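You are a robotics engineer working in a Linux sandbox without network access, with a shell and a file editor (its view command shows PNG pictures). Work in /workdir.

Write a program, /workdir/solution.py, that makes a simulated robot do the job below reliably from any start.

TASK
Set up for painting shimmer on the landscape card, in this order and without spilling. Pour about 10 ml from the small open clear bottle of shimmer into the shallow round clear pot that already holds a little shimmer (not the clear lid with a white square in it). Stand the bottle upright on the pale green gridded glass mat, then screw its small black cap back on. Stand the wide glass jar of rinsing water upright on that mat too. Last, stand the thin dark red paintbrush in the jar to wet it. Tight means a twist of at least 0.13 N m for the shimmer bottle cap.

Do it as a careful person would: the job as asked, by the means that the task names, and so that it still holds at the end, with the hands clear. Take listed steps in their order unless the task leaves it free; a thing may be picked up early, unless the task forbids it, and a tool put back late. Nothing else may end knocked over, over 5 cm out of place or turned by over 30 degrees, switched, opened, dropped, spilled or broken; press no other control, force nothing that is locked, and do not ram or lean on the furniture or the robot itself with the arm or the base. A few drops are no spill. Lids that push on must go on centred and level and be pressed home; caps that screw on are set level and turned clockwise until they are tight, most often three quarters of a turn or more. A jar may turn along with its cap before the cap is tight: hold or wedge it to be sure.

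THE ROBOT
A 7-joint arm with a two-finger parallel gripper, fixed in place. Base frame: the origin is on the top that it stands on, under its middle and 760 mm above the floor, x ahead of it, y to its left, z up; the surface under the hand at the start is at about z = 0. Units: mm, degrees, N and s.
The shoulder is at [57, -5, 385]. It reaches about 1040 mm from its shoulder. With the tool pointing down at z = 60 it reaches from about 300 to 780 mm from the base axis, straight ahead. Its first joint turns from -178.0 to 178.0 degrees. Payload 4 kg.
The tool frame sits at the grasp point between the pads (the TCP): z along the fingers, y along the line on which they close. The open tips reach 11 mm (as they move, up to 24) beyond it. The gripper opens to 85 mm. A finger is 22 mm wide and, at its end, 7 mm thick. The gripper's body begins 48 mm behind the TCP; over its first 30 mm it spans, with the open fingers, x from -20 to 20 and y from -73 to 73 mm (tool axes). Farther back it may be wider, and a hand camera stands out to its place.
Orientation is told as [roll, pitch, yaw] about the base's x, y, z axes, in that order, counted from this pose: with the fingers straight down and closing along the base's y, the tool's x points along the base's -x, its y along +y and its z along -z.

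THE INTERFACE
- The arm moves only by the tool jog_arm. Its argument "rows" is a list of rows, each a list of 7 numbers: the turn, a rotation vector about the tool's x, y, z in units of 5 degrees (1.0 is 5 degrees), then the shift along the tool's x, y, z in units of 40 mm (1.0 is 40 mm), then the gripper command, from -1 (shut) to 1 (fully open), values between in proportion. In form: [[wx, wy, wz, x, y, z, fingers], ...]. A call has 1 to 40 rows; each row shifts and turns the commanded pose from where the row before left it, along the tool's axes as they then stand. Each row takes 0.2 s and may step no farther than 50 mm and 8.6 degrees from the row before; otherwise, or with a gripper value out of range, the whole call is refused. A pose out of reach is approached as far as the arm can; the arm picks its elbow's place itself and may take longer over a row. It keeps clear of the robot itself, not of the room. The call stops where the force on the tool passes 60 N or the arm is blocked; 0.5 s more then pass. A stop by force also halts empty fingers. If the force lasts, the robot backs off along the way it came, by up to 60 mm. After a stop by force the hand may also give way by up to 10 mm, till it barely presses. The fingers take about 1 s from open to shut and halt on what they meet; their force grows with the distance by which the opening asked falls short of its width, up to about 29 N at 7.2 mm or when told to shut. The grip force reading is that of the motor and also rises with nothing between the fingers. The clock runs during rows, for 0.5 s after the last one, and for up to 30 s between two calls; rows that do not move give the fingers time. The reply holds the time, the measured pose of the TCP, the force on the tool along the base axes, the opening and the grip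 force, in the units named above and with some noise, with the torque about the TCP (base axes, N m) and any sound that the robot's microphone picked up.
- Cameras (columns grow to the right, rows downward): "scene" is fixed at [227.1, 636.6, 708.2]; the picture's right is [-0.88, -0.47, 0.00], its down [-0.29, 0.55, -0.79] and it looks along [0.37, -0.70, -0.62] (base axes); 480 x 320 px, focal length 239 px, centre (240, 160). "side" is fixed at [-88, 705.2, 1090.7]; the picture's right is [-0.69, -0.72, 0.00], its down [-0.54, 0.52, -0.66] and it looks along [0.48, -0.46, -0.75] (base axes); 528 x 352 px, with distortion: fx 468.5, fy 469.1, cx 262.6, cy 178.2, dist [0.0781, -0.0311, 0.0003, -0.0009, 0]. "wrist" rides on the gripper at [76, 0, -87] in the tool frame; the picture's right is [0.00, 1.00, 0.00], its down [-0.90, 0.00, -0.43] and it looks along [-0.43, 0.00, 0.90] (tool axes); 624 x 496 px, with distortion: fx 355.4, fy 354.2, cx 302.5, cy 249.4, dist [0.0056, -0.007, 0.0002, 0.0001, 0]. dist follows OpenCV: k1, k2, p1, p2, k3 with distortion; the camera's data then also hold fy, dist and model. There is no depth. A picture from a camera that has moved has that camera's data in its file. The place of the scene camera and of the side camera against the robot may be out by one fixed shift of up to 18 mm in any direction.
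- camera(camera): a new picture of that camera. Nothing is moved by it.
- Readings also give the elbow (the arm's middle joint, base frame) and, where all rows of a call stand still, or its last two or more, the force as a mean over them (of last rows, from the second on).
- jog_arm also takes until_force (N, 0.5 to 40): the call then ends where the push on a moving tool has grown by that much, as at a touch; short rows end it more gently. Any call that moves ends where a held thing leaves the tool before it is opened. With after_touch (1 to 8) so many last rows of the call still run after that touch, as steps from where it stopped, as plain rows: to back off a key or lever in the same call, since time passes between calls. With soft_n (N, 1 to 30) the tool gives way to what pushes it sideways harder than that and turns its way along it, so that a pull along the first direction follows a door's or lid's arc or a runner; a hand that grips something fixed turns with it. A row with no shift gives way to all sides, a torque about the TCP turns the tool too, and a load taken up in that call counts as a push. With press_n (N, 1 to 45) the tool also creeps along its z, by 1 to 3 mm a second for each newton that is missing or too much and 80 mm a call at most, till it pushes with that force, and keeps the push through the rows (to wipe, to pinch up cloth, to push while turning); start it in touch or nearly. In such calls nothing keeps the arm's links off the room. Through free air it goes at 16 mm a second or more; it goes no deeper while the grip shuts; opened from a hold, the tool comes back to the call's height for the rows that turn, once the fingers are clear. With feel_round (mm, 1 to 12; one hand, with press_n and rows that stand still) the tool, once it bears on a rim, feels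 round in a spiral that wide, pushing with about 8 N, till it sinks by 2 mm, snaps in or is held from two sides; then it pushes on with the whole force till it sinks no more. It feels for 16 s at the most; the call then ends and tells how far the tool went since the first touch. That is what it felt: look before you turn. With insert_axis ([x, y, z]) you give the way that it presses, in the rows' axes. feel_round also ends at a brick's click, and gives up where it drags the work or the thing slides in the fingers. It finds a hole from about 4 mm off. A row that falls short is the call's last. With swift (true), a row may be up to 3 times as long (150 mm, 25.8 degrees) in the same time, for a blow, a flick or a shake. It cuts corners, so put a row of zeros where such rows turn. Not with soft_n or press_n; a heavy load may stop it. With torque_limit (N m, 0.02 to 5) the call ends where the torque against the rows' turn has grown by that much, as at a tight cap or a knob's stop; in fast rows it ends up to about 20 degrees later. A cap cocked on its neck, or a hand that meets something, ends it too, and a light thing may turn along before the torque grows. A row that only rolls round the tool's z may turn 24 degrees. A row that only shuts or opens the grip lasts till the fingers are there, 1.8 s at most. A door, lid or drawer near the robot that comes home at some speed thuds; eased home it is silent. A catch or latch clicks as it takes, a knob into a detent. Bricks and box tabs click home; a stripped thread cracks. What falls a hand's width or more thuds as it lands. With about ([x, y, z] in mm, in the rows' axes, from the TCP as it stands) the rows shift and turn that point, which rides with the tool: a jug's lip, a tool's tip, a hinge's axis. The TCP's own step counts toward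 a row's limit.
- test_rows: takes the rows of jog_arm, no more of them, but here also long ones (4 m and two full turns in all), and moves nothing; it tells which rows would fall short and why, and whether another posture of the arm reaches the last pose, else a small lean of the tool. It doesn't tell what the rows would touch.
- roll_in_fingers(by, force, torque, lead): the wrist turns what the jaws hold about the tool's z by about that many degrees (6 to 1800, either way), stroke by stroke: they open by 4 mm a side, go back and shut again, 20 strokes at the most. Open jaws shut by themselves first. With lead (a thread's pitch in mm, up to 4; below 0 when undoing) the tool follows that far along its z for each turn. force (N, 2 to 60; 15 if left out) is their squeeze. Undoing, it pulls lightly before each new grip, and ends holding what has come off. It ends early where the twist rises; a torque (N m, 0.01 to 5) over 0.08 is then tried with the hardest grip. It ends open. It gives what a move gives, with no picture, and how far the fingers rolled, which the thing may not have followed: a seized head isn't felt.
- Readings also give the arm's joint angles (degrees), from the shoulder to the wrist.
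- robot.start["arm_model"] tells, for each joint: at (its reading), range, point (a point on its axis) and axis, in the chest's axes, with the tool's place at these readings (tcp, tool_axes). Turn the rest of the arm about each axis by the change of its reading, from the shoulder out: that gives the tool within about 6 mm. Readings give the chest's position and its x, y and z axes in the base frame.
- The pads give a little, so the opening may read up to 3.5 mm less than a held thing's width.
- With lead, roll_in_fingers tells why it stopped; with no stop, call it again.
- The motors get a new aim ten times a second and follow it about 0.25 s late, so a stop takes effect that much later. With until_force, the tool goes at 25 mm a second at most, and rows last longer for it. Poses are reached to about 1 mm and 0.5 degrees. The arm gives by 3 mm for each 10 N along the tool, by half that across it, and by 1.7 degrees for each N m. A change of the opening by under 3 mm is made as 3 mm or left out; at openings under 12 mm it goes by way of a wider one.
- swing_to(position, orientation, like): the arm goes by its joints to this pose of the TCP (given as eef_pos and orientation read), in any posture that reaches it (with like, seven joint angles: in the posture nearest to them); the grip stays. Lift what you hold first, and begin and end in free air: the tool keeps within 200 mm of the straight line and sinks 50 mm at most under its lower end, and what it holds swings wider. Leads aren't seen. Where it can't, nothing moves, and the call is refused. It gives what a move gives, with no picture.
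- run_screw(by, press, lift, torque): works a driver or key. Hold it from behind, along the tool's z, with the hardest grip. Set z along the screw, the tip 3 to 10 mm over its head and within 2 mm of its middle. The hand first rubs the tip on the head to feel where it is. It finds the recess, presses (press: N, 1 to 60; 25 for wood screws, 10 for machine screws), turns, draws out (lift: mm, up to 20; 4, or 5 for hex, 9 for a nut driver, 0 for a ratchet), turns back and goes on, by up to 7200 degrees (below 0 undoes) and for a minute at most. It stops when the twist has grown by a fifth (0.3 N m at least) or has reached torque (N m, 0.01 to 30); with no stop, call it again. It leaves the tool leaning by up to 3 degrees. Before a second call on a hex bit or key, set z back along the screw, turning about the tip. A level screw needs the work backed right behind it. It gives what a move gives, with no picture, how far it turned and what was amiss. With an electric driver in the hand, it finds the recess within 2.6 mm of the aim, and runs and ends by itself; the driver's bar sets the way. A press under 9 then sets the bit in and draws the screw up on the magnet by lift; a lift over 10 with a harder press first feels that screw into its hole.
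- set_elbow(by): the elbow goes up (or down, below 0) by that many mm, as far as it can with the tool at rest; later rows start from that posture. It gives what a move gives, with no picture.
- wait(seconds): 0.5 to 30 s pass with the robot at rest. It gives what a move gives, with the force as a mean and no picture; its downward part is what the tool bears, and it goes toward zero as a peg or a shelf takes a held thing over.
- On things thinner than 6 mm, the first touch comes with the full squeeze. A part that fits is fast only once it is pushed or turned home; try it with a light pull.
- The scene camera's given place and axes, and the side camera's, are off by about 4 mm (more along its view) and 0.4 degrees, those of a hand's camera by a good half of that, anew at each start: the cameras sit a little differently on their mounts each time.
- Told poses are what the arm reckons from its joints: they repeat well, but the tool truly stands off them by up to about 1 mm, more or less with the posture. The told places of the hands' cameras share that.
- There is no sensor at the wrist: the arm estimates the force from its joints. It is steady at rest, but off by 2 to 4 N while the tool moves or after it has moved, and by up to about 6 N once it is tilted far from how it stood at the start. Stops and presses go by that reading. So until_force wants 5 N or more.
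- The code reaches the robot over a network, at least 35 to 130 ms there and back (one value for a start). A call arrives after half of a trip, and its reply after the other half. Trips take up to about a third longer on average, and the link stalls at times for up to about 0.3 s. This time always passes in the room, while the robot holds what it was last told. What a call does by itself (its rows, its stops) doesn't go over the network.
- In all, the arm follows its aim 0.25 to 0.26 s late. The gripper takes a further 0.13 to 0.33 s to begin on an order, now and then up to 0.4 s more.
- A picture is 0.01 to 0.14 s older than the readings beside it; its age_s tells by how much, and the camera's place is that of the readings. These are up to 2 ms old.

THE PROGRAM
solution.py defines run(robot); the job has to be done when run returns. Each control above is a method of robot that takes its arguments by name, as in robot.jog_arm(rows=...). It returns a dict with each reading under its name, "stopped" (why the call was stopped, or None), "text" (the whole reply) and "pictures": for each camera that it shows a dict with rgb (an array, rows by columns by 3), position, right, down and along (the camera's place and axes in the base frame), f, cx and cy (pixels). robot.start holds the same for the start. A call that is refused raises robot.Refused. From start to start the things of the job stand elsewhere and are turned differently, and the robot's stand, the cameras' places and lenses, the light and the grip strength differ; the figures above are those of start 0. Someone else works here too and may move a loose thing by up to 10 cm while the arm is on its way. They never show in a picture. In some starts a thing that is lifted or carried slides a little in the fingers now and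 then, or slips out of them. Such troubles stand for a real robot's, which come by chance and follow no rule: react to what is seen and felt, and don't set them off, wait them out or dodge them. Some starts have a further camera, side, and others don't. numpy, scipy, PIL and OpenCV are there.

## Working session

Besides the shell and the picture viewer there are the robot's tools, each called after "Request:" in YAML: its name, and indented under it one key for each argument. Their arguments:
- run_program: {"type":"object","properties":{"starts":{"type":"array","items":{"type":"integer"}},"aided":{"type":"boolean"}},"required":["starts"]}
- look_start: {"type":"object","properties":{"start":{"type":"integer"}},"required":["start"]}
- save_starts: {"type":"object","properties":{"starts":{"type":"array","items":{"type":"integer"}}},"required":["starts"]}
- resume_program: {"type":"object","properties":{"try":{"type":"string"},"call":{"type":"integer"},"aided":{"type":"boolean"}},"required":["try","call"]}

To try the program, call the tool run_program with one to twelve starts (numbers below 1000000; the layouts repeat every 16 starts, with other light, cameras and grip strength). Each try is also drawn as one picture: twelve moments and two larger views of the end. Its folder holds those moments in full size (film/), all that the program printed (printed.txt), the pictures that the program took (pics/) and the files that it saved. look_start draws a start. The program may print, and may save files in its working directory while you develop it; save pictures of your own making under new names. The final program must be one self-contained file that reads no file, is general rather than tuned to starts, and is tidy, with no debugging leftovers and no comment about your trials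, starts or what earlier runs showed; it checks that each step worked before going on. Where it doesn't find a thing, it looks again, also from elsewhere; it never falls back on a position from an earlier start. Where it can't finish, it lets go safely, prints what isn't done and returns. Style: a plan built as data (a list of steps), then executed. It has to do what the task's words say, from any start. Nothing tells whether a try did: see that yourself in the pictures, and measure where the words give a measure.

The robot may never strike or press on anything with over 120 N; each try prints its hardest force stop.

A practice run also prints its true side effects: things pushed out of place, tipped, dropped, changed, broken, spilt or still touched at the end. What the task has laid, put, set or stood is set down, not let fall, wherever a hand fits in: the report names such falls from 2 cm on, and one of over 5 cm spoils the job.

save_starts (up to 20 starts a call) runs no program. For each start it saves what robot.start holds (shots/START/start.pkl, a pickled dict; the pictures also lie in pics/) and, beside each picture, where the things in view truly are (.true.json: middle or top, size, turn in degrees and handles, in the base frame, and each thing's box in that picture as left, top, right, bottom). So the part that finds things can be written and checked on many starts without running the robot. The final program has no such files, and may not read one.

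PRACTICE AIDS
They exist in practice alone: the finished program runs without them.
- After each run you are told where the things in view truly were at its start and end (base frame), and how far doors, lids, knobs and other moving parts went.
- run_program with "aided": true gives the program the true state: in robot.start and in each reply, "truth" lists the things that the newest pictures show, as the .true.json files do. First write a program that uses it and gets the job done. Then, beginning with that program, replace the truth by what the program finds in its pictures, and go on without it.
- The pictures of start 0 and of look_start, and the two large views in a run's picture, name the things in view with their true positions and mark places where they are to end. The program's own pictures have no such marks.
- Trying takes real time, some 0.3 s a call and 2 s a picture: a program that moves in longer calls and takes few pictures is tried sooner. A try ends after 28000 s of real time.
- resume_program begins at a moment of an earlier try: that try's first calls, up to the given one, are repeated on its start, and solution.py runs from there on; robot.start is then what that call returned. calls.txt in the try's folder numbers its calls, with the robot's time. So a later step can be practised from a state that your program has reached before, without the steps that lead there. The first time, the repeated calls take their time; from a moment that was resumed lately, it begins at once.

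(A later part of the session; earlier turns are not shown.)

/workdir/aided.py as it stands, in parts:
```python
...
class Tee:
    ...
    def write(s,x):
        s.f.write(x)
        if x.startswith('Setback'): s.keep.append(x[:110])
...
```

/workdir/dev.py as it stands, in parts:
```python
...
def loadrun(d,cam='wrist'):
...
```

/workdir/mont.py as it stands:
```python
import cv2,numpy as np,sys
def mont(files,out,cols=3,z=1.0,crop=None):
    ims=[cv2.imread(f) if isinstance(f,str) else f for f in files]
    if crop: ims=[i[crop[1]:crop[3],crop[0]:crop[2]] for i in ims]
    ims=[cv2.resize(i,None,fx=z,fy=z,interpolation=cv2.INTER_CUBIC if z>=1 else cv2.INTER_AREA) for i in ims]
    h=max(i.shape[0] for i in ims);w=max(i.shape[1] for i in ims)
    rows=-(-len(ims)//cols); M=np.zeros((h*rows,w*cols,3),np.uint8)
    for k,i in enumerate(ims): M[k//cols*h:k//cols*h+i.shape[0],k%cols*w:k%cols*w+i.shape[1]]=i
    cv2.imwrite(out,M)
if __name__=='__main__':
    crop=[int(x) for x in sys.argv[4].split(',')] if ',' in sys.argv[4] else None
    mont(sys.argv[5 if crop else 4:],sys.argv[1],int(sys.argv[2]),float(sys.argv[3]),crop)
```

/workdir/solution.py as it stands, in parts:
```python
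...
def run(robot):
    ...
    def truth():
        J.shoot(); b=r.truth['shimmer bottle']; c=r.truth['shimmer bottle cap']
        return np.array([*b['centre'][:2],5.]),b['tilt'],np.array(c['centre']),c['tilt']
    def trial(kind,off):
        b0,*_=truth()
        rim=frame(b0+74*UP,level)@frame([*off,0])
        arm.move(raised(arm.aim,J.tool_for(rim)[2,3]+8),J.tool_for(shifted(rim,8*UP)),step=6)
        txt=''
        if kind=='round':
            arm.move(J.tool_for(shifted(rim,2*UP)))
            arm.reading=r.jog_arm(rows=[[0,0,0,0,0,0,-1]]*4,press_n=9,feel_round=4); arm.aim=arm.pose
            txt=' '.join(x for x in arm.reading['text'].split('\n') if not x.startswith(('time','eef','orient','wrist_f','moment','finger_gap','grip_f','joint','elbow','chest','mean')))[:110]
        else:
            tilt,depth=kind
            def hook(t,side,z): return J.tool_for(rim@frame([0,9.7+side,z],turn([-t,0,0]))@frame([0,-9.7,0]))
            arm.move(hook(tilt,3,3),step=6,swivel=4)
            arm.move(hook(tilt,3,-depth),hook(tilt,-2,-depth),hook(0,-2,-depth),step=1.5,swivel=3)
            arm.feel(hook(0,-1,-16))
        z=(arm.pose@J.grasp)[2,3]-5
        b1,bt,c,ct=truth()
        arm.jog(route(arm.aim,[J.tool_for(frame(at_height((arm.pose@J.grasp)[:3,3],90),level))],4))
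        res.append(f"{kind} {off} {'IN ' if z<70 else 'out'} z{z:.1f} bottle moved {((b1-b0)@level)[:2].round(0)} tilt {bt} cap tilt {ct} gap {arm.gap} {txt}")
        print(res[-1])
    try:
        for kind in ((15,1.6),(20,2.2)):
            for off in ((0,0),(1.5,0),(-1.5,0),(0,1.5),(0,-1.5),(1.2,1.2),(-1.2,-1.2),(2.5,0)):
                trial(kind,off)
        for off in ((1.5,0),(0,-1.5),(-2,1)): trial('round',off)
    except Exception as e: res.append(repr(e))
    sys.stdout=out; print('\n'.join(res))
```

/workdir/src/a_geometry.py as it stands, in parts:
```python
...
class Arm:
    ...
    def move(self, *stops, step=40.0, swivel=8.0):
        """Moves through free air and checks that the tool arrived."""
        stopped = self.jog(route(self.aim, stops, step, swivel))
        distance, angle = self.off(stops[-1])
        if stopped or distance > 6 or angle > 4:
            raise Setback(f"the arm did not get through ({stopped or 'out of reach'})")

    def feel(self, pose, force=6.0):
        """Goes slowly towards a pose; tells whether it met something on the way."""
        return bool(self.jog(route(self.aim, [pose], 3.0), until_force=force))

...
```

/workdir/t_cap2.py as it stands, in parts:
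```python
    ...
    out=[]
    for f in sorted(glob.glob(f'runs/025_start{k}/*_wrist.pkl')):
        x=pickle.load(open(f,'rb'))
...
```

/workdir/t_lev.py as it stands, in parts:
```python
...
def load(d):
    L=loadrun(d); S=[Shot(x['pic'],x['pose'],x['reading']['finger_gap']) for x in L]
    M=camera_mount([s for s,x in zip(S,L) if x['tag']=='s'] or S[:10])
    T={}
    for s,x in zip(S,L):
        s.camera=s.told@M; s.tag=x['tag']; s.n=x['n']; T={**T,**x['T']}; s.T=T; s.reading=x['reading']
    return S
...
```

Request:
run_program:
  starts: [12,7,6]
  aided: true

```text
start 12: the program ran to its end; ended at 331 s after 187 calls; force stops 0; side effects: shimmer bottle/cap is still touched; picture: runs/026_start12/film.png
truly, at the start (base frame, mm): shimmer bottle middle [429.0, 623.0, 37.0], turned 34.0 degrees; clear shimmer pot middle [466.0, 473.0, 15.0], turned 53.0 degrees; glass craft mat middle [333.0, 390.0, 3.0], turned 0.0 degrees; rinsing jar middle [261.0, 733.0, 37.0], turned 116.0 degrees; fine red paintbrush middle [384.0, 230.0, 7.0], turned 10.0 degrees; landscape card middle [388.0, 398.0, 7.0], turned -46.0 degrees; white mixing cup middle [365.0, 625.0, 20.0], turned 0.0 degrees; cloud stencil pack middle [574.0, 372.0, 4.0], turned 9.0 degrees; ochre pastel lid middle [73.0, 451.0, 12.0], turned 86.0 degrees; red rubber stamp strip middle [594.0, 377.0, 2.0], turned -9.0 degrees; ochre pastel pan middle [73.0, 451.0, 7.0], turned 86.0 degrees; clear pot lid middle [583.0, 535.0, 5.0], turned -134.0 degrees; small glaze swatch middle [586.0, 534.0, 3.0], turned 28.0 degrees; shimmer bottle cap middle [450.0, 130.0, 7.0], turned 0.0 degrees; peach pastel lid middle [67.0, 542.0, 12.0], turned 103.0 degrees
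truly, at the end (base frame, mm): shimmer bottle middle [368.0, 498.0, 56.0], turned 38.0 degrees; clear shimmer pot middle [466.0, 473.0, 15.0], turned 53.0 degrees; glass craft mat middle [333.0, 390.0, 3.0], turned 0.0 degrees; rinsing jar middle [261.0, 733.0, 37.0], turned 116.0 degrees; fine red paintbrush middle [384.0, 230.0, 7.0], turned 10.0 degrees; shimmer bottle cap middle [369.0, 498.0, 92.0], turned -1.0 degrees; landscape card middle [388.0, 398.0, 7.0], turned -46.0 degrees; white mixing cup middle [364.0, 625.0, 20.0], turned 0.0 degrees; clear pot lid middle [583.0, 535.0, 5.0], turned -134.0 degrees; small glaze swatch middle [586.0, 534.0, 3.0], turned 28.0 degrees; cloud stencil pack middle [574.0, 372.0, 4.0], turned 9.0 degrees; with love foam sticker middle [370.0, 745.0, 1.0], turned 3.0 degrees; red rubber stamp strip middle [594.0, 377.0, 2.0], turned -9.0 degrees; get well foam sticker middle [370.0, 775.0, 1.0], turned 3.0 degrees; sticker backing sheet middle [370.0, 775.0, 0.0], turned 3.0 degrees; small bead dish middle [480.0, 765.0, 12.0], turned 0.0 degrees
(15, 1.6) (0, 0) IN  z65.9 bottle moved [ 0. -2.] tilt 0 cap tilt 0 gap 25.2 
(15, 1.6) (1.5, 0) IN  z65.9 bottle moved [ 2. -1.] tilt 0 cap tilt 0 gap 25.2 
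(15, 1.6) (-1.5, 0) IN  z65.9 bottle moved [-2. -2.] tilt 0 cap tilt 0 gap 25.2 
(15, 1.6) (0, 1.5) IN  z65.9 bottle moved [0. 0.] tilt 0 cap tilt 0 gap 25.2 
(15, 1.6) (0, -1.5) IN  z65.8 bottle moved [ 1. -3.] tilt 0 cap tilt 0 gap 25.2 
(15, 1.6) (1.2, 1.2) IN  z65.9 bottle moved [ 1. -0.] tilt 0 cap tilt 0 gap 25.2 
(15, 1.6) (-1.2, -1.2) IN  z65.8 bottle moved [-1. -2.] tilt 0 cap tilt 0 gap 25.2 
(15, 1.6) (2.5, 0) IN  z65.9 bottle moved [ 3. -1.] tilt 0 cap tilt 0 gap 25.2 
(20, 2.2) (0, 0) IN  z65.8 bottle moved [ 1. -1.] tilt 0 cap tilt 0 gap 25.2 
(20, 2.2) (1.5, 0) IN  z66.2 bottle moved [ 1. -0.] tilt 0 cap tilt 0 gap 25.2 
(20, 2.2) (-1.5, 0) IN  z65.9 bottle moved [-1. -2.] tilt 0 cap tilt 0 gap 25.2 
(20, 2.2) (0, 1.5) IN  z66.0 bottle moved [0. 1.] tilt 0 cap tilt 0 gap 25.2 
(20, 2.2) (0, -1.5) IN  z65.8 bottle moved [-0. -3.] tilt 0 cap tilt 0 gap 25.2 
(20, 2.2) (1.2, 1.2) IN  z65.9 bottle moved [2. 0.] tilt 0 cap tilt 0 gap 25.2 
(20, 2.2) (-1.2, -1.2) IN  z66.0 bottle moved [-2. -2.] tilt 0 cap tilt 0 gap 25.2 
(20, 2.2) (2.5, 0) IN  z65.8 bottle moved [ 3. -1.] tilt 0 cap tilt 0 gap 25.2 
round (1.5, 0) IN  z65.7 bottle moved [2. 2.] tilt 1 cap tilt 0 gap 25.2 the tool went since the first touch: [-0.3, 0.5, 0.0]
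round (0, -1.5) IN  z66.1 bottle moved [ 2. -2.] tilt 0 cap tilt 0 gap 25.2 the tool went since the first touch: [0.3, -0.2, 0.0]
round (-2, 1) IN  z65.6 bottle moved [-2.  2.] tilt 0 cap tilt 0 gap 25.2 the tool went since the first touch: [0.0, -0.1, -0.1]

start 7: the program ran to its end; ended at 357 s after 189 calls; force stops 0; side effects: shimmer bottle/cap is still touched; picture: runs/026_start7/film.png
truly, at the start (base frame, mm): shimmer bottle middle [298.0, 684.0, 37.0], turned 168.0 degrees; clear shimmer pot middle [520.0, 266.0, 15.0], turned -47.0 degrees; glass craft mat middle [383.0, 390.0, 3.0], turned 0.0 degrees; rinsing jar middle [293.0, 769.0, 37.0], turned -80.0 degrees; fine red paintbrush middle [310.0, 337.0, 7.0], turned -83.0 degrees; ochre pastel lid middle [123.0, 451.0, 12.0], turned 86.0 degrees; ochre pastel pan middle [123.0, 451.0, 7.0], turned 86.0 degrees; landscape card middle [438.0, 398.0, 7.0], turned -46.0 degrees; peach pastel lid middle [117.0, 542.0, 12.0], turned 103.0 degrees; empty cellophane sleeve middle [51.0, 342.0, 1.0], its own corners [[26.0, 269.0, 0.0], [108.0, 289.0, 1.0], [76.0, 415.0, 2.0], [-6.0, 395.0, 2.0]], 100% lying open; peach pastel pan middle [117.0, 542.0, 7.0], turned 103.0 degrees
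truly, at the end (base frame, mm): shimmer bottle middle [283.0, 487.0, 57.0], turned 166.0 degrees; clear shimmer pot middle [520.0, 266.0, 15.0], turned -47.0 degrees; glass craft mat middle [383.0, 390.0, 3.0], turned 0.0 degrees; rinsing jar middle [293.0, 769.0, 37.0], turned -80.0 degrees; fine red paintbrush middle [310.0, 337.0, 7.0], turned -83.0 degrees; shimmer bottle cap middle [283.0, 488.0, 93.0], turned -1.0 degrees; ochre pastel lid middle [123.0, 451.0, 12.0], turned 86.0 degrees; ochre pastel pan middle [123.0, 451.0, 7.0], turned 86.0 degrees; peach pastel lid middle [117.0, 542.0, 12.0], turned 103.0 degrees; peach pastel pan middle [117.0, 542.0, 7.0], turned 103.0 degrees; landscape card middle [438.0, 398.0, 7.0], turned -46.0 degrees; white mixing cup middle [415.0, 625.0, 20.0], turned 0.0 degrees; blue paintbrush middle [130.0, 623.0, 9.0], turned 0.0 degrees; white brush tray middle [130.0, 645.0, 7.0], turned 0.0 degrees; yellow paintbrush middle [130.0, 660.0, 8.0], turned 0.0 degrees; empty cellophane sleeve middle [51.0, 342.0, 1.0], its own corners [[26.0, 269.0, 0.0], [108.0, 289.0, 1.0], [76.0, 415.0, 2.0], [-6.0, 395.0, 2.0]], 100% lying open
(15, 1.6) (0, 0) IN  z66.1 bottle moved [-1. -2.] tilt 0 cap tilt 0 gap 25.7 
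(15, 1.6) (1.5, 0) IN  z66.1 bottle moved [ 2. -1.] tilt 0 cap tilt 0 gap 25.7 
(15, 1.6) (-1.5, 0) IN  z66.1 bottle moved [-2. -1.] tilt 0 cap tilt 0 gap 25.7 
(15, 1.6) (0, 1.5) IN  z66.1 bottle moved [-1.  1.] tilt 0 cap tilt 0 gap 25.7 
(15, 1.6) (0, -1.5) IN  z66.1 bottle moved [-1. -4.] tilt 0 cap tilt 0 gap 25.7 
(15, 1.6) (1.2, 1.2) IN  z66.1 bottle moved [0. 0.] tilt 0 cap tilt 0 gap 25.7 
(15, 1.6) (-1.2, -1.2) IN  z66.1 bottle moved [-2. -2.] tilt 0 cap tilt 0 gap 25.7 
(15, 1.6) (2.5, 0) IN  z65.9 bottle moved [ 2. -1.] tilt 0 cap tilt 0 gap 25.7 
(20, 2.2) (0, 0) IN  z66.2 bottle moved [-1. -1.] tilt 0 cap tilt 0 gap 25.7 
(20, 2.2) (1.5, 0) IN  z66.3 bottle moved [-0. -1.] tilt 0 cap tilt 0 gap 25.7 
(20, 2.2) (-1.5, 0) IN  z66.4 bottle moved [-3. -2.] tilt 0 cap tilt 0 gap 25.7 
(20, 2.2) (0, 1.5) IN  z66.1 bottle moved [0. 0.] tilt 0 cap tilt 0 gap 25.7 
(20, 2.2) (0, -1.5) IN  z66.2 bottle moved [-2. -3.] tilt 0 cap tilt 0 gap 25.7 
(20, 2.2) (1.2, 1.2) IN  z66.4 bottle moved [0. 0.] tilt 0 cap tilt 0 gap 25.7 
(20, 2.2) (-1.2, -1.2) IN  z66.1 bottle moved [-3. -2.] tilt 0 cap tilt 0 gap 25.7 
(20, 2.2) (2.5, 0) IN  z66.3 bottle moved [ 2. -1.] tilt 0 cap tilt 0 gap 25.7 
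round (1.5, 0) IN  z65.8 bottle moved [ 1. -0.] tilt 0 cap tilt 0 gap 25.7 the tool went since the first touch: [1.1, -0.7, 0.0]
round (0, -1.5) IN  z65.9 bottle moved [-0. -1.] tilt 0 cap tilt 0 gap 25.7 the tool went since the first touch: [0.3, -0.2, -0.1]
round (-2, 1) IN  z66.1 bottle moved [-3.  2.] tilt 0 cap tilt 0 gap 25.7 the tool went since the first touch: [0.7, -0.7, -0.1]

start 6: the program ran to its end; ended at 356 s after 195 calls; force stops 0; side effects: shimmer bottle/cap is still touched; picture: runs/026_start6/film.png
truly, at the start (base frame, mm): shimmer bottle middle [501.0, 650.0, 37.0], turned -39.0 degrees; clear shimmer pot middle [125.0, 370.0, 15.0], turned 118.0 degrees; glass craft mat middle [233.0, 340.0, 3.0], turned 0.0 degrees; rinsing jar middle [151.0, 718.0, 37.0], turned 82.0 degrees; fine red paintbrush middle [277.0, 243.0, 7.0], turned -22.0 degrees; shimmer bottle cap middle [350.0, 80.0, 7.0], turned 0.0 degrees
truly, at the end (base frame, mm): shimmer bottle middle [359.0, 489.0, 56.0], turned -33.0 degrees; clear shimmer pot middle [125.0, 370.0, 15.0], turned 118.0 degrees; glass craft mat middle [233.0, 340.0, 3.0], turned 0.0 degrees; rinsing jar middle [151.0, 718.0, 37.0], turned 82.0 degrees; fine red paintbrush middle [277.0, 243.0, 7.0], turned -22.0 degrees; shimmer bottle cap middle [359.0, 489.0, 92.0], turned 0.0 degrees; white mixing cup middle [265.0, 575.0, 20.0], turned 0.0 degrees; clear pot lid middle [483.0, 485.0, 5.0], turned -134.0 degrees; small glaze swatch middle [486.0, 484.0, 3.0], turned 28.0 degrees; landscape card middle [288.0, 348.0, 7.0], turned -46.0 degrees; cloud stencil pack middle [474.0, 322.0, 4.0], turned 9.0 degrees; red rubber stamp strip middle [494.0, 327.0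, 2.0], turned -9.0 degrees; small bead dish middle [380.0, 715.0, 12.0], turned 0.0 degrees; with love foam sticker middle [270.0, 695.0, 1.0], turned 3.0 degrees; bead jar lid middle [470.0, 725.0, 44.0], turned 0.0 degrees; get well foam sticker middle [270.0, 725.0, 1.0], turned 3.0 degrees
(15, 1.6) (0, 0) IN  z66.1 bottle moved [-1. -2.] tilt 0 cap tilt 0 gap 25.5 
(15, 1.6) (1.5, 0) IN  z65.8 bottle moved [-0. -1.] tilt 0 cap tilt 0 gap 25.5 
(15, 1.6) (-1.5, 0) IN  z65.8 bottle moved [-1. -2.] tilt 0 cap tilt 0 gap 25.5 
(15, 1.6) (0, 1.5) IN  z65.9 bottle moved [0. 0.] tilt 0 cap tilt 0 gap 25.5 
(15, 1.6) (0, -1.5) IN  z65.8 bottle moved [-1. -3.] tilt 0 cap tilt 0 gap 25.5 
(15, 1.6) (1.2, 1.2) IN  z65.9 bottle moved [ 1. -0.] tilt 0 cap tilt 0 gap 25.5 
(15, 1.6) (-1.2, -1.2) IN  z66.0 bottle moved [-2. -4.] tilt 0 cap tilt 0 gap 25.5 
(15, 1.6) (2.5, 0) IN  z66.0 bottle moved [ 3. -2.] tilt 0 cap tilt 0 gap 25.5 
(20, 2.2) (0, 0) IN  z65.9 bottle moved [ 0. -2.] tilt 0 cap tilt 0 gap 25.5 
(20, 2.2) (1.5, 0) IN  z66.0 bottle moved [ 2. -1.] tilt 0 cap tilt 0 gap 25.5 
(20, 2.2) (-1.5, 0) IN  z65.9 bottle moved [-1. -2.] tilt 0 cap tilt 0 gap 25.5 
(20, 2.2) (0, 1.5) IN  z65.8 bottle moved [-1. -1.] tilt 0 cap tilt 0 gap 25.5 
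(20, 2.2) (0, -1.5) IN  z65.9 bottle moved [ 0. -3.] tilt 0 cap tilt 0 gap 25.5 
(20, 2.2) (1.2, 1.2) IN  z66.0 bottle moved [ 2. -1.] tilt 0 cap tilt 0 gap 25.5 
(20, 2.2) (-1.2, -1.2) IN  z66.0 bottle moved [-1. -3.] tilt 0 cap tilt 0 gap 25.5 
(20, 2.2) (2.5, 0) IN  z66.1 bottle moved [ 3. -2.] tilt 0 cap tilt 0 gap 25.5 
round (1.5, 0) IN  z65.8 bottle moved [ 1. -0.] tilt 0 cap tilt 0 gap 25.5 the tool went since the first touch: [0.2, 0.0, 0.0]
round (0, -1.5) IN  z65.8 bottle moved [-1. -2.] tilt 0 cap tilt 0 gap 25.5 the tool went since the first touch: [0.3, 0.0, -0.1]
round (-2, 1) IN  z65.9 bottle moved [-3.  1.] tilt 0 cap tilt 0 gap 25.5 the tool went since the first touch: [0.3, 0.0, 0.0]
```

```bash
cd /workdir; python - <<'E'
import pickle,glob
for k in (12,7,6):
    out=[]
    for f in sorted(glob.glob(f'runs/026_start{k}/*_wrist.pkl')):
        x=pickle.load(open(f,'rb'))
        if 'truth' in x['tag']:
            T={t['name']:t for t in x['truth']}; b=T.get('shimmer bottle'); c=T.get('shimmer bottle cap')
            out.append(f"{b['centre'][2]:.0f}/{c['centre'][2]:.0f}")
    print(k,' '.join(out))
E
grep -E "^#(5[0-9]|6[0-9]) " runs/026_start12/log.txt | cut -c1-250 | tail -14
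```

```text
12 42/104 42/78 61/97 42/78 61/97 42/78 61/98 42/78 61/97 42/78 62/98 42/78 61/97 42/78 61/97 42/78 61/97 42/78 61/97 42/78 62/98 42/78 61/97 42/78 61/97 42/78 61/98 42/78 61/97 42/78 61/97 42/78 61/97 42/78 56/92 42/78 56/92 42/78
7 42/102 42/78 61/97 42/78 61/97 42/78 61/97 42/78 61/97 42/78 62/98 42/78 61/97 42/78 61/97 42/78 61/97 42/78 61/97 42/78 60/97 42/78 60/96 42/78 61/97 42/78 61/97 42/78 60/97 42/78 61/97 42/78 61/97 42/78 57/93 42/78 57/93 42/78
6 42/102 42/78 61/97 42/78 61/98 42/78 61/98 42/78 61/97 42/78 61/97 42/78 61/97 42/78 61/97 42/78 61/97 42/78 61/98 42/78 61/98 42/78 61/97 42/78 61/98 42/78 61/97 42/78 61/97 42/78 61/97 42/78 61/97 42/78 57/93 42/78 57/93 42/78
#56 jog_arm  1 t 120.8 [329.0, 512.5, 122.5] [-0.5, -0.2, -161.7] F [-2.0, -0.5, -1.1] M [-0.07, -0.41, -0.13] gap 25.2 40.4 q [83, 59, 41, 78, -42, 58, -15]
#57 camera wrist s:bring
#58 camera wrist s:truth
#59 jog_arm  6 t 122.7 [354.8, 521.9, 113.9] [-0.5, -0.2, -161.7] F [-1.1, -1.0, -1.8] M [-0.08, -0.11, -0.23] gap 25.2 39.4 q [79, 61, 40, 73, -41, 60, -16]
#60 jog_arm  4 t 124.2 [352.0, 531.3, 110.4] [15.0, 0.0, -161.9] F [-2.8, 0.7, -1.7] M [-0.06, -0.39, -0.04] gap 25.2 40.3 q [82, 71, 46, 53, -32, 78, -31]
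#61 jog_arm  14 t 127.5 [355.2, 519.8, 103.6] [-0.3, 0.2, -161.8] F [-2.1, 1.0, -1.1] M [-0.07, -0.25, -0.05] gap 25.2 40.1 q [80, 62, 40, 74, -42, 59, -15]
#62 jog_arm {'until_force': 6.0} 5 t 129.1 [355.8, 519.9, 96.7] [-0.2, 0.1, -161.8] F [-1.9, -0.6, -0.8] M [-0.16, -0.17, -0.04] gap 25.2 40.2 q [79, 63, 40, 73, -42, 58, -15] stopped in row 5: the force on the tool changed by as much as was asked; t
#63 camera wrist s:truth
#64 jog_arm  5 t 130.7 [355.7, 520.6, 115.6] [-0.2, -0.2, -161.7] F [-1.7, -0.4, -2.8] M [0.15, -0.13, -0.25] gap 25.2 39.4 q [79, 61, 40, 72, -41, 61, -16]
#65 camera wrist s:truth
#66 jog_arm  2 t 131.6 [357.5, 521.3, 112.9] [-0.2, -0.3, -161.8] F [-1.1, 0.3, -2.5] M [0.05, -0.08, -0.22] gap 25.2 40.5 q [79, 62, 40, 72, -41, 61, -16]
#67 jog_arm  4 t 133.0 [354.3, 531.1, 109.9] [14.9, 0.1, -161.8] F [-2.5, -0.5, -2.2] M [-0.02, -0.29, -0.04] gap 25.2 39.5 q [82, 71, 45, 53, -32, 78, -31]
#68 jog_arm  14 t 136.3 [357.9, 519.6, 103.4] [-0.2, -0.2, -161.6] F [-2.1, -0.4, -2.9] M [0.18, -0.32, -0.02] gap 25.2 40.2 q [79, 62, 40, 73, -41, 59, -15]
#69 jog_arm {'until_force': 6.0} 5 t 137.9 [358.4, 520.9, 96.7] [-0.2, -0.2, -161.6] F [-2.5, -1.4, -1.9] M [0.15, -0.41, -0.07] gap 25.2 39.9 q [79, 63, 39, 72, -42, 59, -15] stopped in row 5: the force on the tool changed by as much as was asked; t
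```

```bash
cd /workdir; python - <<'E'
s=open('solution.py').read()
s=s.replace("b0,*_=truth()","b0,*_=truth(); hang=r.truth['shimmer bottle']['centre'][2]>43\n        if hang: raise Exception('hanging')")
s=s.replace("arm.feel(hook(0,-1,-16))","arm.move(hook(0,-1.5,-3.6),step=1); txt=str(arm.reading['wrist_force'])")
s=s.replace("'IN ' if z<70 else 'out'","'IN ' if c[2]<84.5 else 'out'")
s=s.replace("for off in ((1.5,0),(0,-1.5),(-2,1)): trial('round',off)","trial('round',(1.2,-1))")
s=s.replace("((0,0),(1.5,0),(-1.5,0),(0,1.5),(0,-1.5),(1.2,1.2),(-1.2,-1.2),(2.5,0))","((1.5,0),(-1.5,0),(0,1.5),(0,-1.5),(1.2,1.2),(-1.2,-1.2),(2.5,0))")
s=s.replace("bottle moved","moved").replace(" gap {arm.gap}","")
open('solution.py','w').write(s)
E
```

```text
(no output)
```

Request:
run_program:
  starts: [12,7,6]
  aided: true

```text
start 12: the program ran to its end; ended at 261 s after 161 calls; force stops 0; side effects: shimmer bottle/cap is still touched; picture: runs/027_start12/film.png
truly, at the start (base frame, mm): shimmer bottle middle [429.0, 623.0, 37.0], turned 34.0 degrees; clear shimmer pot middle [466.0, 473.0, 15.0], turned 53.0 degrees; glass craft mat middle [333.0, 390.0, 3.0], turned 0.0 degrees; rinsing jar middle [261.0, 733.0, 37.0], turned 116.0 degrees; fine red paintbrush middle [384.0, 230.0, 7.0], turned 10.0 degrees; landscape card middle [388.0, 398.0, 7.0], turned -46.0 degrees; white mixing cup middle [365.0, 625.0, 20.0], turned 0.0 degrees; cloud stencil pack middle [574.0, 372.0, 4.0], turned 9.0 degrees; ochre pastel lid middle [73.0, 451.0, 12.0], turned 86.0 degrees; red rubber stamp strip middle [594.0, 377.0, 2.0], turned -9.0 degrees; ochre pastel pan middle [73.0, 451.0, 7.0], turned 86.0 degrees; clear pot lid middle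 [583.0, 535.0, 5.0], turned -134.0 degrees; small glaze swatch middle [586.0, 534.0, 3.0], turned 28.0 degrees; shimmer bottle cap middle [450.0, 130.0, 7.0], turned 0.0 degrees; peach pastel lid middle [67.0, 542.0, 12.0], turned 103.0 degrees
truly, at the end (base frame, mm): shimmer bottle middle [354.0, 519.0, 65.0], turned 35.0 degrees; clear shimmer pot middle [466.0, 473.0, 15.0], turned 53.0 degrees; glass craft mat middle [333.0, 390.0, 3.0], turned 0.0 degrees; rinsing jar middle [261.0, 733.0, 37.0], turned 116.0 degrees; fine red paintbrush middle [384.0, 230.0, 7.0], turned 10.0 degrees; shimmer bottle cap middle [354.0, 519.0, 101.0], turned -7.0 degrees; white mixing cup middle [364.0, 625.0, 20.0], turned 0.0 degrees; landscape card middle [388.0, 398.0, 7.0], turned -46.0 degrees; with love foam sticker middle [370.0, 745.0, 1.0], turned 3.0 degrees; clear pot lid middle [583.0, 535.0, 5.0], turned -134.0 degrees; small glaze swatch middle [586.0, 534.0, 3.0], turned 28.0 degrees; get well foam sticker middle [370.0, 775.0, 1.0], turned 3.0 degrees; sticker backing sheet middle [370.0, 775.0, 0.0], turned 3.0 degrees; cloud stencil pack middle [574.0, 372.0, 4.0], turned 9.0 degrees; small bead dish middle [480.0, 765.0, 12.0], turned 0.0 degrees; peach pastel lid middle [67.0, 542.0, 12.0], turned 103.0 degrees
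(15, 1.6) (1.5, 0) out z70.3 moved [0. 0.] tilt 0 cap tilt 0 [-1.1, -0.2, -1.9]
(15, 1.6) (-1.5, 0) out z70.9 moved [0. 0.] tilt 0 cap tilt 1 [-1.5, -1.7, -2.4]
(15, 1.6) (0, 1.5) out z69.8 moved [0. 0.] tilt 0 cap tilt 0 [-1.8, -1.1, -1.3]
(15, 1.6) (0, -1.5) out z70.7 moved [0. 0.] tilt 0 cap tilt 0 [-1.1, -1.2, -0.5]
(15, 1.6) (1.2, 1.2) out z70.7 moved [0. 0.] tilt 0 cap tilt 0 [-0.4, -3.2, -0.8]
(15, 1.6) (-1.2, -1.2) out z70.3 moved [0. 0.] tilt 0 cap tilt 0 [-3.5, 0.0, -1.6]
(15, 1.6) (2.5, 0) out z70.5 moved [0. 0.] tilt 0 cap tilt 0 [-1.1, -1.8, 0.5]
(20, 2.2) (1.5, 0) out z70.7 moved [0. 0.] tilt 0 cap tilt 0 [-1.5, -0.1, -0.7]
(20, 2.2) (-1.5, 0) out z71.0 moved [0. 0.] tilt 0 cap tilt 0 [-1.6, -3.0, -0.5]
(20, 2.2) (0, 1.5) out z70.3 moved [0. 0.] tilt 0 cap tilt 1 [-2.0, -0.2, 0.3]
(20, 2.2) (0, -1.5) out z70.2 moved [0. 0.] tilt 0 cap tilt 0 [0.0, -1.6, -1.1]
(20, 2.2) (1.2, 1.2) out z70.8 moved [0. 0.] tilt 0 cap tilt 0 [-1.6, -0.4, -1.8]
(20, 2.2) (-1.2, -1.2) out z70.8 moved [0. 0.] tilt 0 cap tilt 0 [-1.9, 0.0, -1.3]
(20, 2.2) (2.5, 0) out z71.0 moved [0. 0.] tilt 0 cap tilt 0 [-2.8, -0.9, -1.1]
round (1.2, -1) IN  z57.2 moved [ 1. -0.] tilt 0 cap tilt 0 the tool went since the first touch: [0.3, 0.0, -0.2]

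start 7: the program ran to its end; ended at 288 s after 163 calls; force stops 0; side effects: shimmer bottle/cap is still touched; picture: runs/027_start7/film.png
truly, at the start (base frame, mm): shimmer bottle middle [298.0, 684.0, 37.0], turned 168.0 degrees; clear shimmer pot middle [520.0, 266.0, 15.0], turned -47.0 degrees; glass craft mat middle [383.0, 390.0, 3.0], turned 0.0 degrees; rinsing jar middle [293.0, 769.0, 37.0], turned -80.0 degrees; fine red paintbrush middle [310.0, 337.0, 7.0], turned -83.0 degrees; ochre pastel lid middle [123.0, 451.0, 12.0], turned 86.0 degrees; ochre pastel pan middle [123.0, 451.0, 7.0], turned 86.0 degrees; landscape card middle [438.0, 398.0, 7.0], turned -46.0 degrees; peach pastel lid middle [117.0, 542.0, 12.0], turned 103.0 degrees; empty cellophane sleeve middle [51.0, 342.0, 1.0], its own corners [[26.0, 269.0, 0.0], [108.0, 289.0, 1.0], [76.0, 415.0, 2.0], [-6.0, 395.0, 2.0]], 100% lying open; peach pastel pan middle [117.0, 542.0, 7.0], turned 103.0 degrees
truly, at the end (base frame, mm): shimmer bottle middle [297.0, 520.0, 63.0], turned 172.0 degrees; clear shimmer pot middle [520.0, 266.0, 15.0], turned -47.0 degrees; glass craft mat middle [383.0, 390.0, 3.0], turned 0.0 degrees; rinsing jar middle [293.0, 769.0, 37.0], turned -80.0 degrees; fine red paintbrush middle [310.0, 337.0, 7.0], turned -83.0 degrees; shimmer bottle cap middle [297.0, 521.0, 99.0], turned -9.0 degrees; white mixing cup middle [415.0, 625.0, 20.0], turned 0.0 degrees; peach pastel lid middle [117.0, 542.0, 12.0], turned 103.0 degrees; peach pastel pan middle [117.0, 542.0, 7.0], turned 103.0 degrees; ochre pastel lid middle [123.0, 451.0, 12.0], turned 86.0 degrees; landscape card middle [438.0, 398.0, 7.0], turned -46.0 degrees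; ochre pastel pan middle [123.0, 451.0, 7.0], turned 86.0 degrees; blue paintbrush middle [130.0, 623.0, 9.0], turned 0.0 degrees; white brush tray middle [130.0, 645.0, 7.0], turned 0.0 degrees; yellow paintbrush middle [130.0, 660.0, 8.0], turned 0.0 degrees; brush pot middle [190.0, 765.0, 48.0], turned 0.0 degrees
(15, 1.6) (1.5, 0) out z70.3 moved [0. 0.] tilt 0 cap tilt 0 [3.0, 0.3, 1.7]
(15, 1.6) (-1.5, 0) out z70.6 moved [0. 0.] tilt 0 cap tilt 0 [0.7, -1.3, 1.1]
(15, 1.6) (0, 1.5) out z70.5 moved [0. 0.] tilt 0 cap tilt 0 [1.4, -1.1, -0.3]
(15, 1.6) (0, -1.5) out z70.0 moved [0. 0.] tilt 0 cap tilt 0 [1.3, -0.8, 1.4]
(15, 1.6) (1.2, 1.2) out z70.5 moved [0. 0.] tilt 0 cap tilt 0 [0.2, -0.6, 0.5]
(15, 1.6) (-1.2, -1.2) out z70.1 moved [0. 0.] tilt 0 cap tilt 0 [1.1, -0.8, 1.0]
(15, 1.6) (2.5, 0) out z70.7 moved [0. 0.] tilt 0 cap tilt 0 [0.4, -0.7, 1.0]
(20, 2.2) (1.5, 0) out z70.7 moved [0. 0.] tilt 0 cap tilt 0 [-1.4, 0.2, 1.2]
(20, 2.2) (-1.5, 0) out z71.0 moved [0. 0.] tilt 0 cap tilt 0 [1.9, 0.1, 0.9]
(20, 2.2) (0, 1.5) out z70.4 moved [0. 0.] tilt 0 cap tilt 0 [1.1, 0.0, -0.7]
(20, 2.2) (0, -1.5) out z70.8 moved [0. 0.] tilt 0 cap tilt 0 [0.9, 0.8, 1.5]
(20, 2.2) (1.2, 1.2) out z70.8 moved [0. 0.] tilt 0 cap tilt 0 [0.7, 2.0, 2.0]
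(20, 2.2) (-1.2, -1.2) out z69.8 moved [0. 0.] tilt 0 cap tilt 0 [1.0, 0.6, 0.4]
(20, 2.2) (2.5, 0) out z70.1 moved [0. 0.] tilt 0 cap tilt 0 [1.5, 1.1, -2.0]
round (1.2, -1) IN  z59.0 moved [ 1. -0.] tilt 1 cap tilt 1 the tool went since the first touch: [-0.4, -0.4, 0.0]

start 6: the program ran to its end; ended at 286 s after 169 calls; force stops 0; side effects: shimmer bottle/cap is still touched; picture: runs/027_start6/film.png
truly, at the start (base frame, mm): shimmer bottle middle [501.0, 650.0, 37.0], turned -39.0 degrees; clear shimmer pot middle [125.0, 370.0, 15.0], turned 118.0 degrees; glass craft mat middle [233.0, 340.0, 3.0], turned 0.0 degrees; rinsing jar middle [151.0, 718.0, 37.0], turned 82.0 degrees; fine red paintbrush middle [277.0, 243.0, 7.0], turned -22.0 degrees; shimmer bottle cap middle [350.0, 80.0, 7.0], turned 0.0 degrees
truly, at the end (base frame, mm): shimmer bottle middle [368.0, 474.0, 42.0], turned -42.0 degrees; clear shimmer pot middle [125.0, 370.0, 15.0], turned 118.0 degrees; glass craft mat middle [233.0, 340.0, 3.0], turned 0.0 degrees; rinsing jar middle [151.0, 718.0, 37.0], turned 82.0 degrees; fine red paintbrush middle [277.0, 243.0, 7.0], turned -22.0 degrees; shimmer bottle cap middle [365.0, 471.0, 93.0], turned 0.0 degrees; clear pot lid middle [483.0, 485.0, 5.0], turned -134.0 degrees; small glaze swatch middle [486.0, 484.0, 3.0], turned 28.0 degrees; white mixing cup middle [265.0, 575.0, 20.0], turned 0.0 degrees; landscape card middle [288.0, 348.0, 7.0], turned -46.0 degrees; cloud stencil pack middle [474.0, 322.0, 4.0], turned 9.0 degrees; red rubber stamp strip middle [494.0, 327.0, 2.0], turned -9.0 degrees; small bead dish middle [380.0, 715.0, 12.0], turned 0.0 degrees; with love foam sticker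 middle [270.0, 695.0, 1.0], turned 3.0 degrees; bead jar lid middle [470.0, 725.0, 44.0], turned 0.0 degrees; bead jar middle [470.0, 725.0, 23.0], turned 0.0 degrees
(15, 1.6) (1.5, 0) IN  z70.1 moved [ 1. -1.] tilt 1 cap tilt 0 [1.0, 0.9, -0.5]
(15, 1.6) (-1.5, 0) out z74.2 moved [-1. -2.] tilt 2 cap tilt 0 [0.1, 0.2, 6.6]
(15, 1.6) (0, 1.5) IN  z69.6 moved [0. 0.] tilt 0 cap tilt 0 [0.0, 0.7, 1.2]
(15, 1.6) (0, -1.5) IN  z70.1 moved [-0. -1.] tilt 2 cap tilt 0 [0.4, 0.1, 1.1]
(15, 1.6) (1.2, 1.2) IN  z70.1 moved [ 1. -0.] tilt 0 cap tilt 0 [0.6, 0.4, 1.3]
(15, 1.6) (-1.2, -1.2) IN  z70.7 moved [-0. -1.] tilt 2 cap tilt 0 [1.9, 1.2, -0.9]
(15, 1.6) (2.5, 0) out z74.2 moved [ 1. -1.] tilt 2 cap tilt 0 [2.8, -0.9, 7.4]
(20, 2.2) (1.5, 0) IN  z69.7 moved [ 2. -1.] tilt 0 cap tilt 0 [1.3, 0.4, 1.2]
(20, 2.2) (-1.5, 0) IN  z70.0 moved [-0. -1.] tilt 1 cap tilt 0 [-0.2, 0.4, 0.6]
(20, 2.2) (0, 1.5) IN  z70.8 moved [0. 0.] tilt 0 cap tilt 0 [-0.2, -0.1, 0.1]
(20, 2.2) (0, -1.5) IN  z70.7 moved [ 0. -2.] tilt 2 cap tilt 0 [1.0, 0.2, 0.1]
(20, 2.2) (1.2, 1.2) IN  z70.6 moved [ 1. -0.] tilt 0 cap tilt 0 [-0.2, -0.4, -0.3]
(20, 2.2) (-1.2, -1.2) IN  z70.4 moved [-1. -2.] tilt 2 cap tilt 0 [0.5, 0.8, 1.4]
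(20, 2.2) (2.5, 0) out z74.3 moved [-1. -2.] tilt 2 cap tilt 0 [0.9, -0.2, 7.4]
round (1.2, -1) out z73.7 moved [0. 0.] tilt 0 cap tilt 0 the tool went since the first touch: [-0.3, -0.3, -0.1]
```

```bash
cd /workdir; for k in 12 7; do grep -E "HELD cap" runs/027_start$k/log.txt | head -5 | tr '\n' ';'; echo; done; grep -A14 "s:bring" runs/027_start12/log.txt | cut -c1-220
```

```text
  HELD cap [-0.7 -0.  -3.5] 0 0;  HELD cap [-0.7 -0.  -3.5] 0 0;  HELD cap [-0.4 -0.1 -7.7] 0 0;  HELD cap [-0.8 -0.4 -6.5] 0 0;  HELD cap [-1.1  0.  -7.1] 1 0;
  HELD cap [-0.2 -0.1 -1.8] 0 0;  HELD cap [-0.2 -0.1 -1.8] 0 0;  HELD cap [-1.  -0.8 -3.7] 0 0;  HELD cap [-0.5  0.1 -3.7] 0 0;  HELD cap [-0.7  0.1 -4.4] 0 0;
#57 camera wrist s:bring
  HELD cap [-0.7 -0.  -3.5] 0 0
  SPOT bottle 6 ok [0.94] [-0.2  0.1]
#58 camera wrist s:truth
  HELD cap [-0.7 -0.  -3.5] 0 0
#59 jog_arm  7 t 122.0 [355.6, 520.7, 113.2] [-0.2, -0.2, -161.5] F [-2.9, -1.0, -1.0] M [0.04, -0.33, -0.11] gap 25.2 39.4 q [79, 61, 39, 72, -40, 60, -16]
#60 jog_arm  4 t 123.3 [352.9, 530.8, 110.3] [14.9, -0.3, -161.7] F [-1.5, 1.3, 0.5] M [-0.1, -0.17, 0.01] gap 25.2 39.9 q [82, 71, 44, 53, -31, 78, -31]
#61 jog_arm  14 t 126.8 [357.0, 519.1, 104.0] [-0.2, -0.2, -161.4] F [-0.9, 0.2, -2.1] M [0.0, -0.06, -0.36] gap 24.8 40.0 q [79, 62, 39, 73, -41, 59, -15]
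#62 jog_arm  3 t 127.9 [355.4, 519.6, 101.2] [-0.1, -0.2, -161.4] F [-1.1, -0.2, -1.9] M [0.13, 0.15, -0.02] gap 24.8 39.9 q [79, 62, 39, 73, -41, 59, -15]
#63 camera wrist s:truth
  HELD cap [-0.4 -0.1 -7.7] 0 0
#64 jog_arm  4 t 129.3 [355.9, 519.5, 116.4] [-0.2, -0.2, -161.4] F [-0.9, -1.2, -2.5] M [0.13, 0.12, -0.35] gap 24.8 40.0 q [79, 61, 40, 73, -40, 60, -16]
(15, 1.6) (1.5, 0) out z70.3 moved [0. 0.] tilt 0 cap tilt 0 [-1.1, -0.2, -1.9]
#65 camera wrist s:truth
  HELD cap [-0.8 -0.4 -6.5] 0 0
```

```bash
cd /workdir; for d in runs/025_start* ; do echo "$(basename $d): $(grep -E 'HELD (shimmer|rinsing|red)' $d/log.txt | sed 's/  HELD //; s/shimmer //; s/red paint//; s/\[ */[/g; s/  */ /g' | tr '\n' ';')"; done; for d in runs/020_start2 runs/021_start15 runs/021_start7 runs/020_start1; do echo "$(basename $d): $(grep -E 'HELD' $d/log.txt | sed 's/  HELD //; s/shimmer //; s/red paint//; s/\[ */[/g; s/  */ /g' | tr '\n' ';' | cut -c1-700)"; done; cat t_lev.py | head -40
```

```text
025_start0: bottle [-0.7 -0.3 -0.1] 0 0;bottle [0.9 0. 0. ] 0 0;
025_start1: bottle [-0.3 -0.4 -0.4] 0 0;bottle [-4. 0.2 -3.6] 3 0;bottle [0.5 -0.1 0.1] 0 0;bottle [-0.1 -0.5 -0.7] 0 0;bottle [-0.7 0.1 0.1] 0 0;
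025_start10: bottle [0.5 -2.5 0.7] 1 0;brush [-0.2 -0.1 -0. ] 1 0;
025_start11: bottle [0.2 0. 0.5] 0 0;brush [1. -0.5 0.4] 1 0;
025_start12: bottle [-0.7 -0. 0.2] 0 0;bottle [-1.1 0.4 -0.8] 0 0;brush [1. 0.2 0.2] 1 0;
025_start14: bottle [0. -0.2 -1. ] 1 0;brush [0.6 -0.2 -0.5] 1 0;
025_start2: bottle [-1. 0.3 -0. ] 0 0;brush [1. 0.7 -0.1] 1 0;
025_start3: bottle [-1. 0.2 -0.7] 0 0;
025_start4: bottle [-0.6 0. -0.5] 0 0;brush [1.9 -0.4 0. ] 1 0;
025_start5: bottle [-0.8 -0.2 -0.5] 0 0;brush [0. 0.3 0.5] 1 0;
025_start6: bottle [0.2 0.3 -0.1] 0 0;brush [1.4 -0.3 0.7] 1 0;
025_start7: bottle [-6.4 0.1 -6.1] 2 0;bottle [-0.3 -0.5 -0. ] 0 0;brush [-0.2 0.1 -0. ] 0 0;
020_start2: 
021_start15: bottle [0.3 -0.9 0.3] 0 0;bottle [0.1 -0.2 -0.4] 0 0;bottle [0.2 -0.5 -1.8] 30 30;bottle [0.3 -0.5 -1.7] 50 50;bottle [-1.2 0.6 -0.9] 85 84;bottle [-1.2 0.7 -0.9] 85 84;bottle [-0.3 0. 1.4] 0 0;cap [0. -0.4 0. ] 0 0;cap [0.2 -0.3 -0.6] 0 0;cap [-0.2 -0.5 -0.5] 0 0;cap [0.2 -0.1 0. ] 0 0;cap [0.2 -0.1 0. ] 0 0;cap [-0.8 -0.2 0.4] 0 0;cap [1. 0.1 1.6] 0 0;rinsing jar [0.1 -1.3 0.1] 0 0;brush [-0. 0. 0.5] 0 0;brush [-0.1 -1.6 -1. ] 75 76;brush [-0. -2.2 -0. ] 62 63;brush [-14.8 -0.3 -0.4] 51 63;
021_start7: bottle [-0.1 -0.5 -0.1] 0 0;bottle [-4.5 0.3 5. ] 0 0;bottle [-0.7 0.6 -0.5] 30 30;bottle [-0.8 0.1 -0.1] 50 50;bottle [-1.1 0.4 -0.7] 83 83;bottle [-1. 0.2 -0.5] 83 83;bottle [-0.6 0. 0.1] 0 0;cap [0.3 -1. 0. ] 0 0;cap [-0.4 -0.9 0.2] 0 0;cap [0.4 -0.4 0.3] 0 0;cap [-0.2 -0.5 -0. ] 0 0;cap [-0.4 -1.2 -0. ] 0 0;cap [-0.5 -1. -0.1] 0 0;cap [-0.2 -0.8 -0. ] 0 0;cap [-0.1 -0.8 -0.1] 0 0;cap [-0.1 -0.8 -0.1] 0 0;cap [-0.6 0.2 0.3] 0 0;cap [1. 0.5 1.6] 0 0;rinsing jar [0. 0.1 0. ] 0 0;
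020_start1: 
from dev import *
from mont import mont
def load(d):
    L=loadrun(d); S=[Shot(x['pic'],x['pose'],x['reading']['finger_gap']) for x in L]
    M=camera_mount([s for s,x in zip(S,L) if x['tag']=='s'] or S[:10])
    T={}
    for s,x in zip(S,L):
        s.camera=s.told@M; s.tag=x['tag']; s.n=x['n']; T={**T,**x['T']}; s.T=T; s.reading=x['reading']
    return S
def foot(s,n):
    t=s.T[n]; return np.array([*t['centre'][:2],t['foot_top_z'][0]],float)
def crop(s,c,half=45,px=450,rings=(),chan=None,gam=.8):
    w=unit(c-s.eye); rt=unit(np.cross(w,UP)); dn=np.cross(w,rt)
    a,b=np.meshgrid(np.linspace(-half,half,px),np.linspace(-half,half,px)); P=c+a[...,None]*rt+b[...,None]*dn
    pix=s.project(P).astype(np.float32)
    if chan is None: im=(255*(cv2.remap(s.rgb,pix,None,cv2.INTER_CUBIC)/255.)**gam).astype(np.uint8)[...,::-1].copy()
    else: im=cv2.applyColorMap(np.clip((cv2.remap(blurred(s.tones[...,1],.7),pix,None,cv2.INTER_CUBIC)+.08)/.3*255,0,255).astype(np.uint8),cv2.COLORMAP_TURBO)
    for f,r,z,col in rings:
        Q=f+z*UP+r*along(np.arange(0,360,12.)); d=Q-s.eye; Q=s.eye+d*(((c-s.eye)@w)/(d@w))[:,None]-c
        for q in Q: cv2.circle(im,(int((q@rt/half+1)/2*(px-1)+.5),int((q@dn/half+1)/2*(px-1)+.5)),1,col,-1)
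    cv2.putText(im,f'{s.n} {s.tag}',(4,14),0,.5,(0,255,255)); return im
if __name__=='__main__':
    S=load(sys.argv[1]); ims=[]; ns=[int(x) for x in sys.argv[2].split(',')]
    for ch in (None,1):
      for s in S:
        if s.n in ns:
            f=foot(s,'shimmer bottle'); ims.append(crop(s,f+37*UP,42,300 if len(ns)>4 else 440,[(f,18,0,(0,0,255)),(f,17,44 if f[2]<3 else 34,(255,0,0)),(f,9.2,74,(0,255,0))] if ch else [],ch))
    mont(ims,'tmp/m.png',len(ns))grep: runs/020_start2/log.txt: No such file or directory
grep: runs/020_start1/log.txt: No such file or directory
```

```bash
cd /workdir; python - <<'E'
from dev import *
from mont import mont
ims=[]
for k,tag in ((1,'pour:bring'),(10,'pour:bring'),(14,'pour:bring'),(12,'pour:bring'),(7,'pour:bring'),(3,'pour:bring')):
    L=[x for x in loadrun(f'runs/025_start{k}') if x['tag']==tag]; x=L[-1] if k==12 else L[0]
    i=x['pic']['rgb'][...,::-1].copy(); cv2.putText(i,f"{k} {x['n']}",(4,14),0,.5,(0,255,255)); ims.append(cv2.resize(i,None,fx=.8,fy=.8,interpolation=cv2.INTER_AREA))
mont(ims,'tmp/m.png',3)
E
```

```text
(no output)
```

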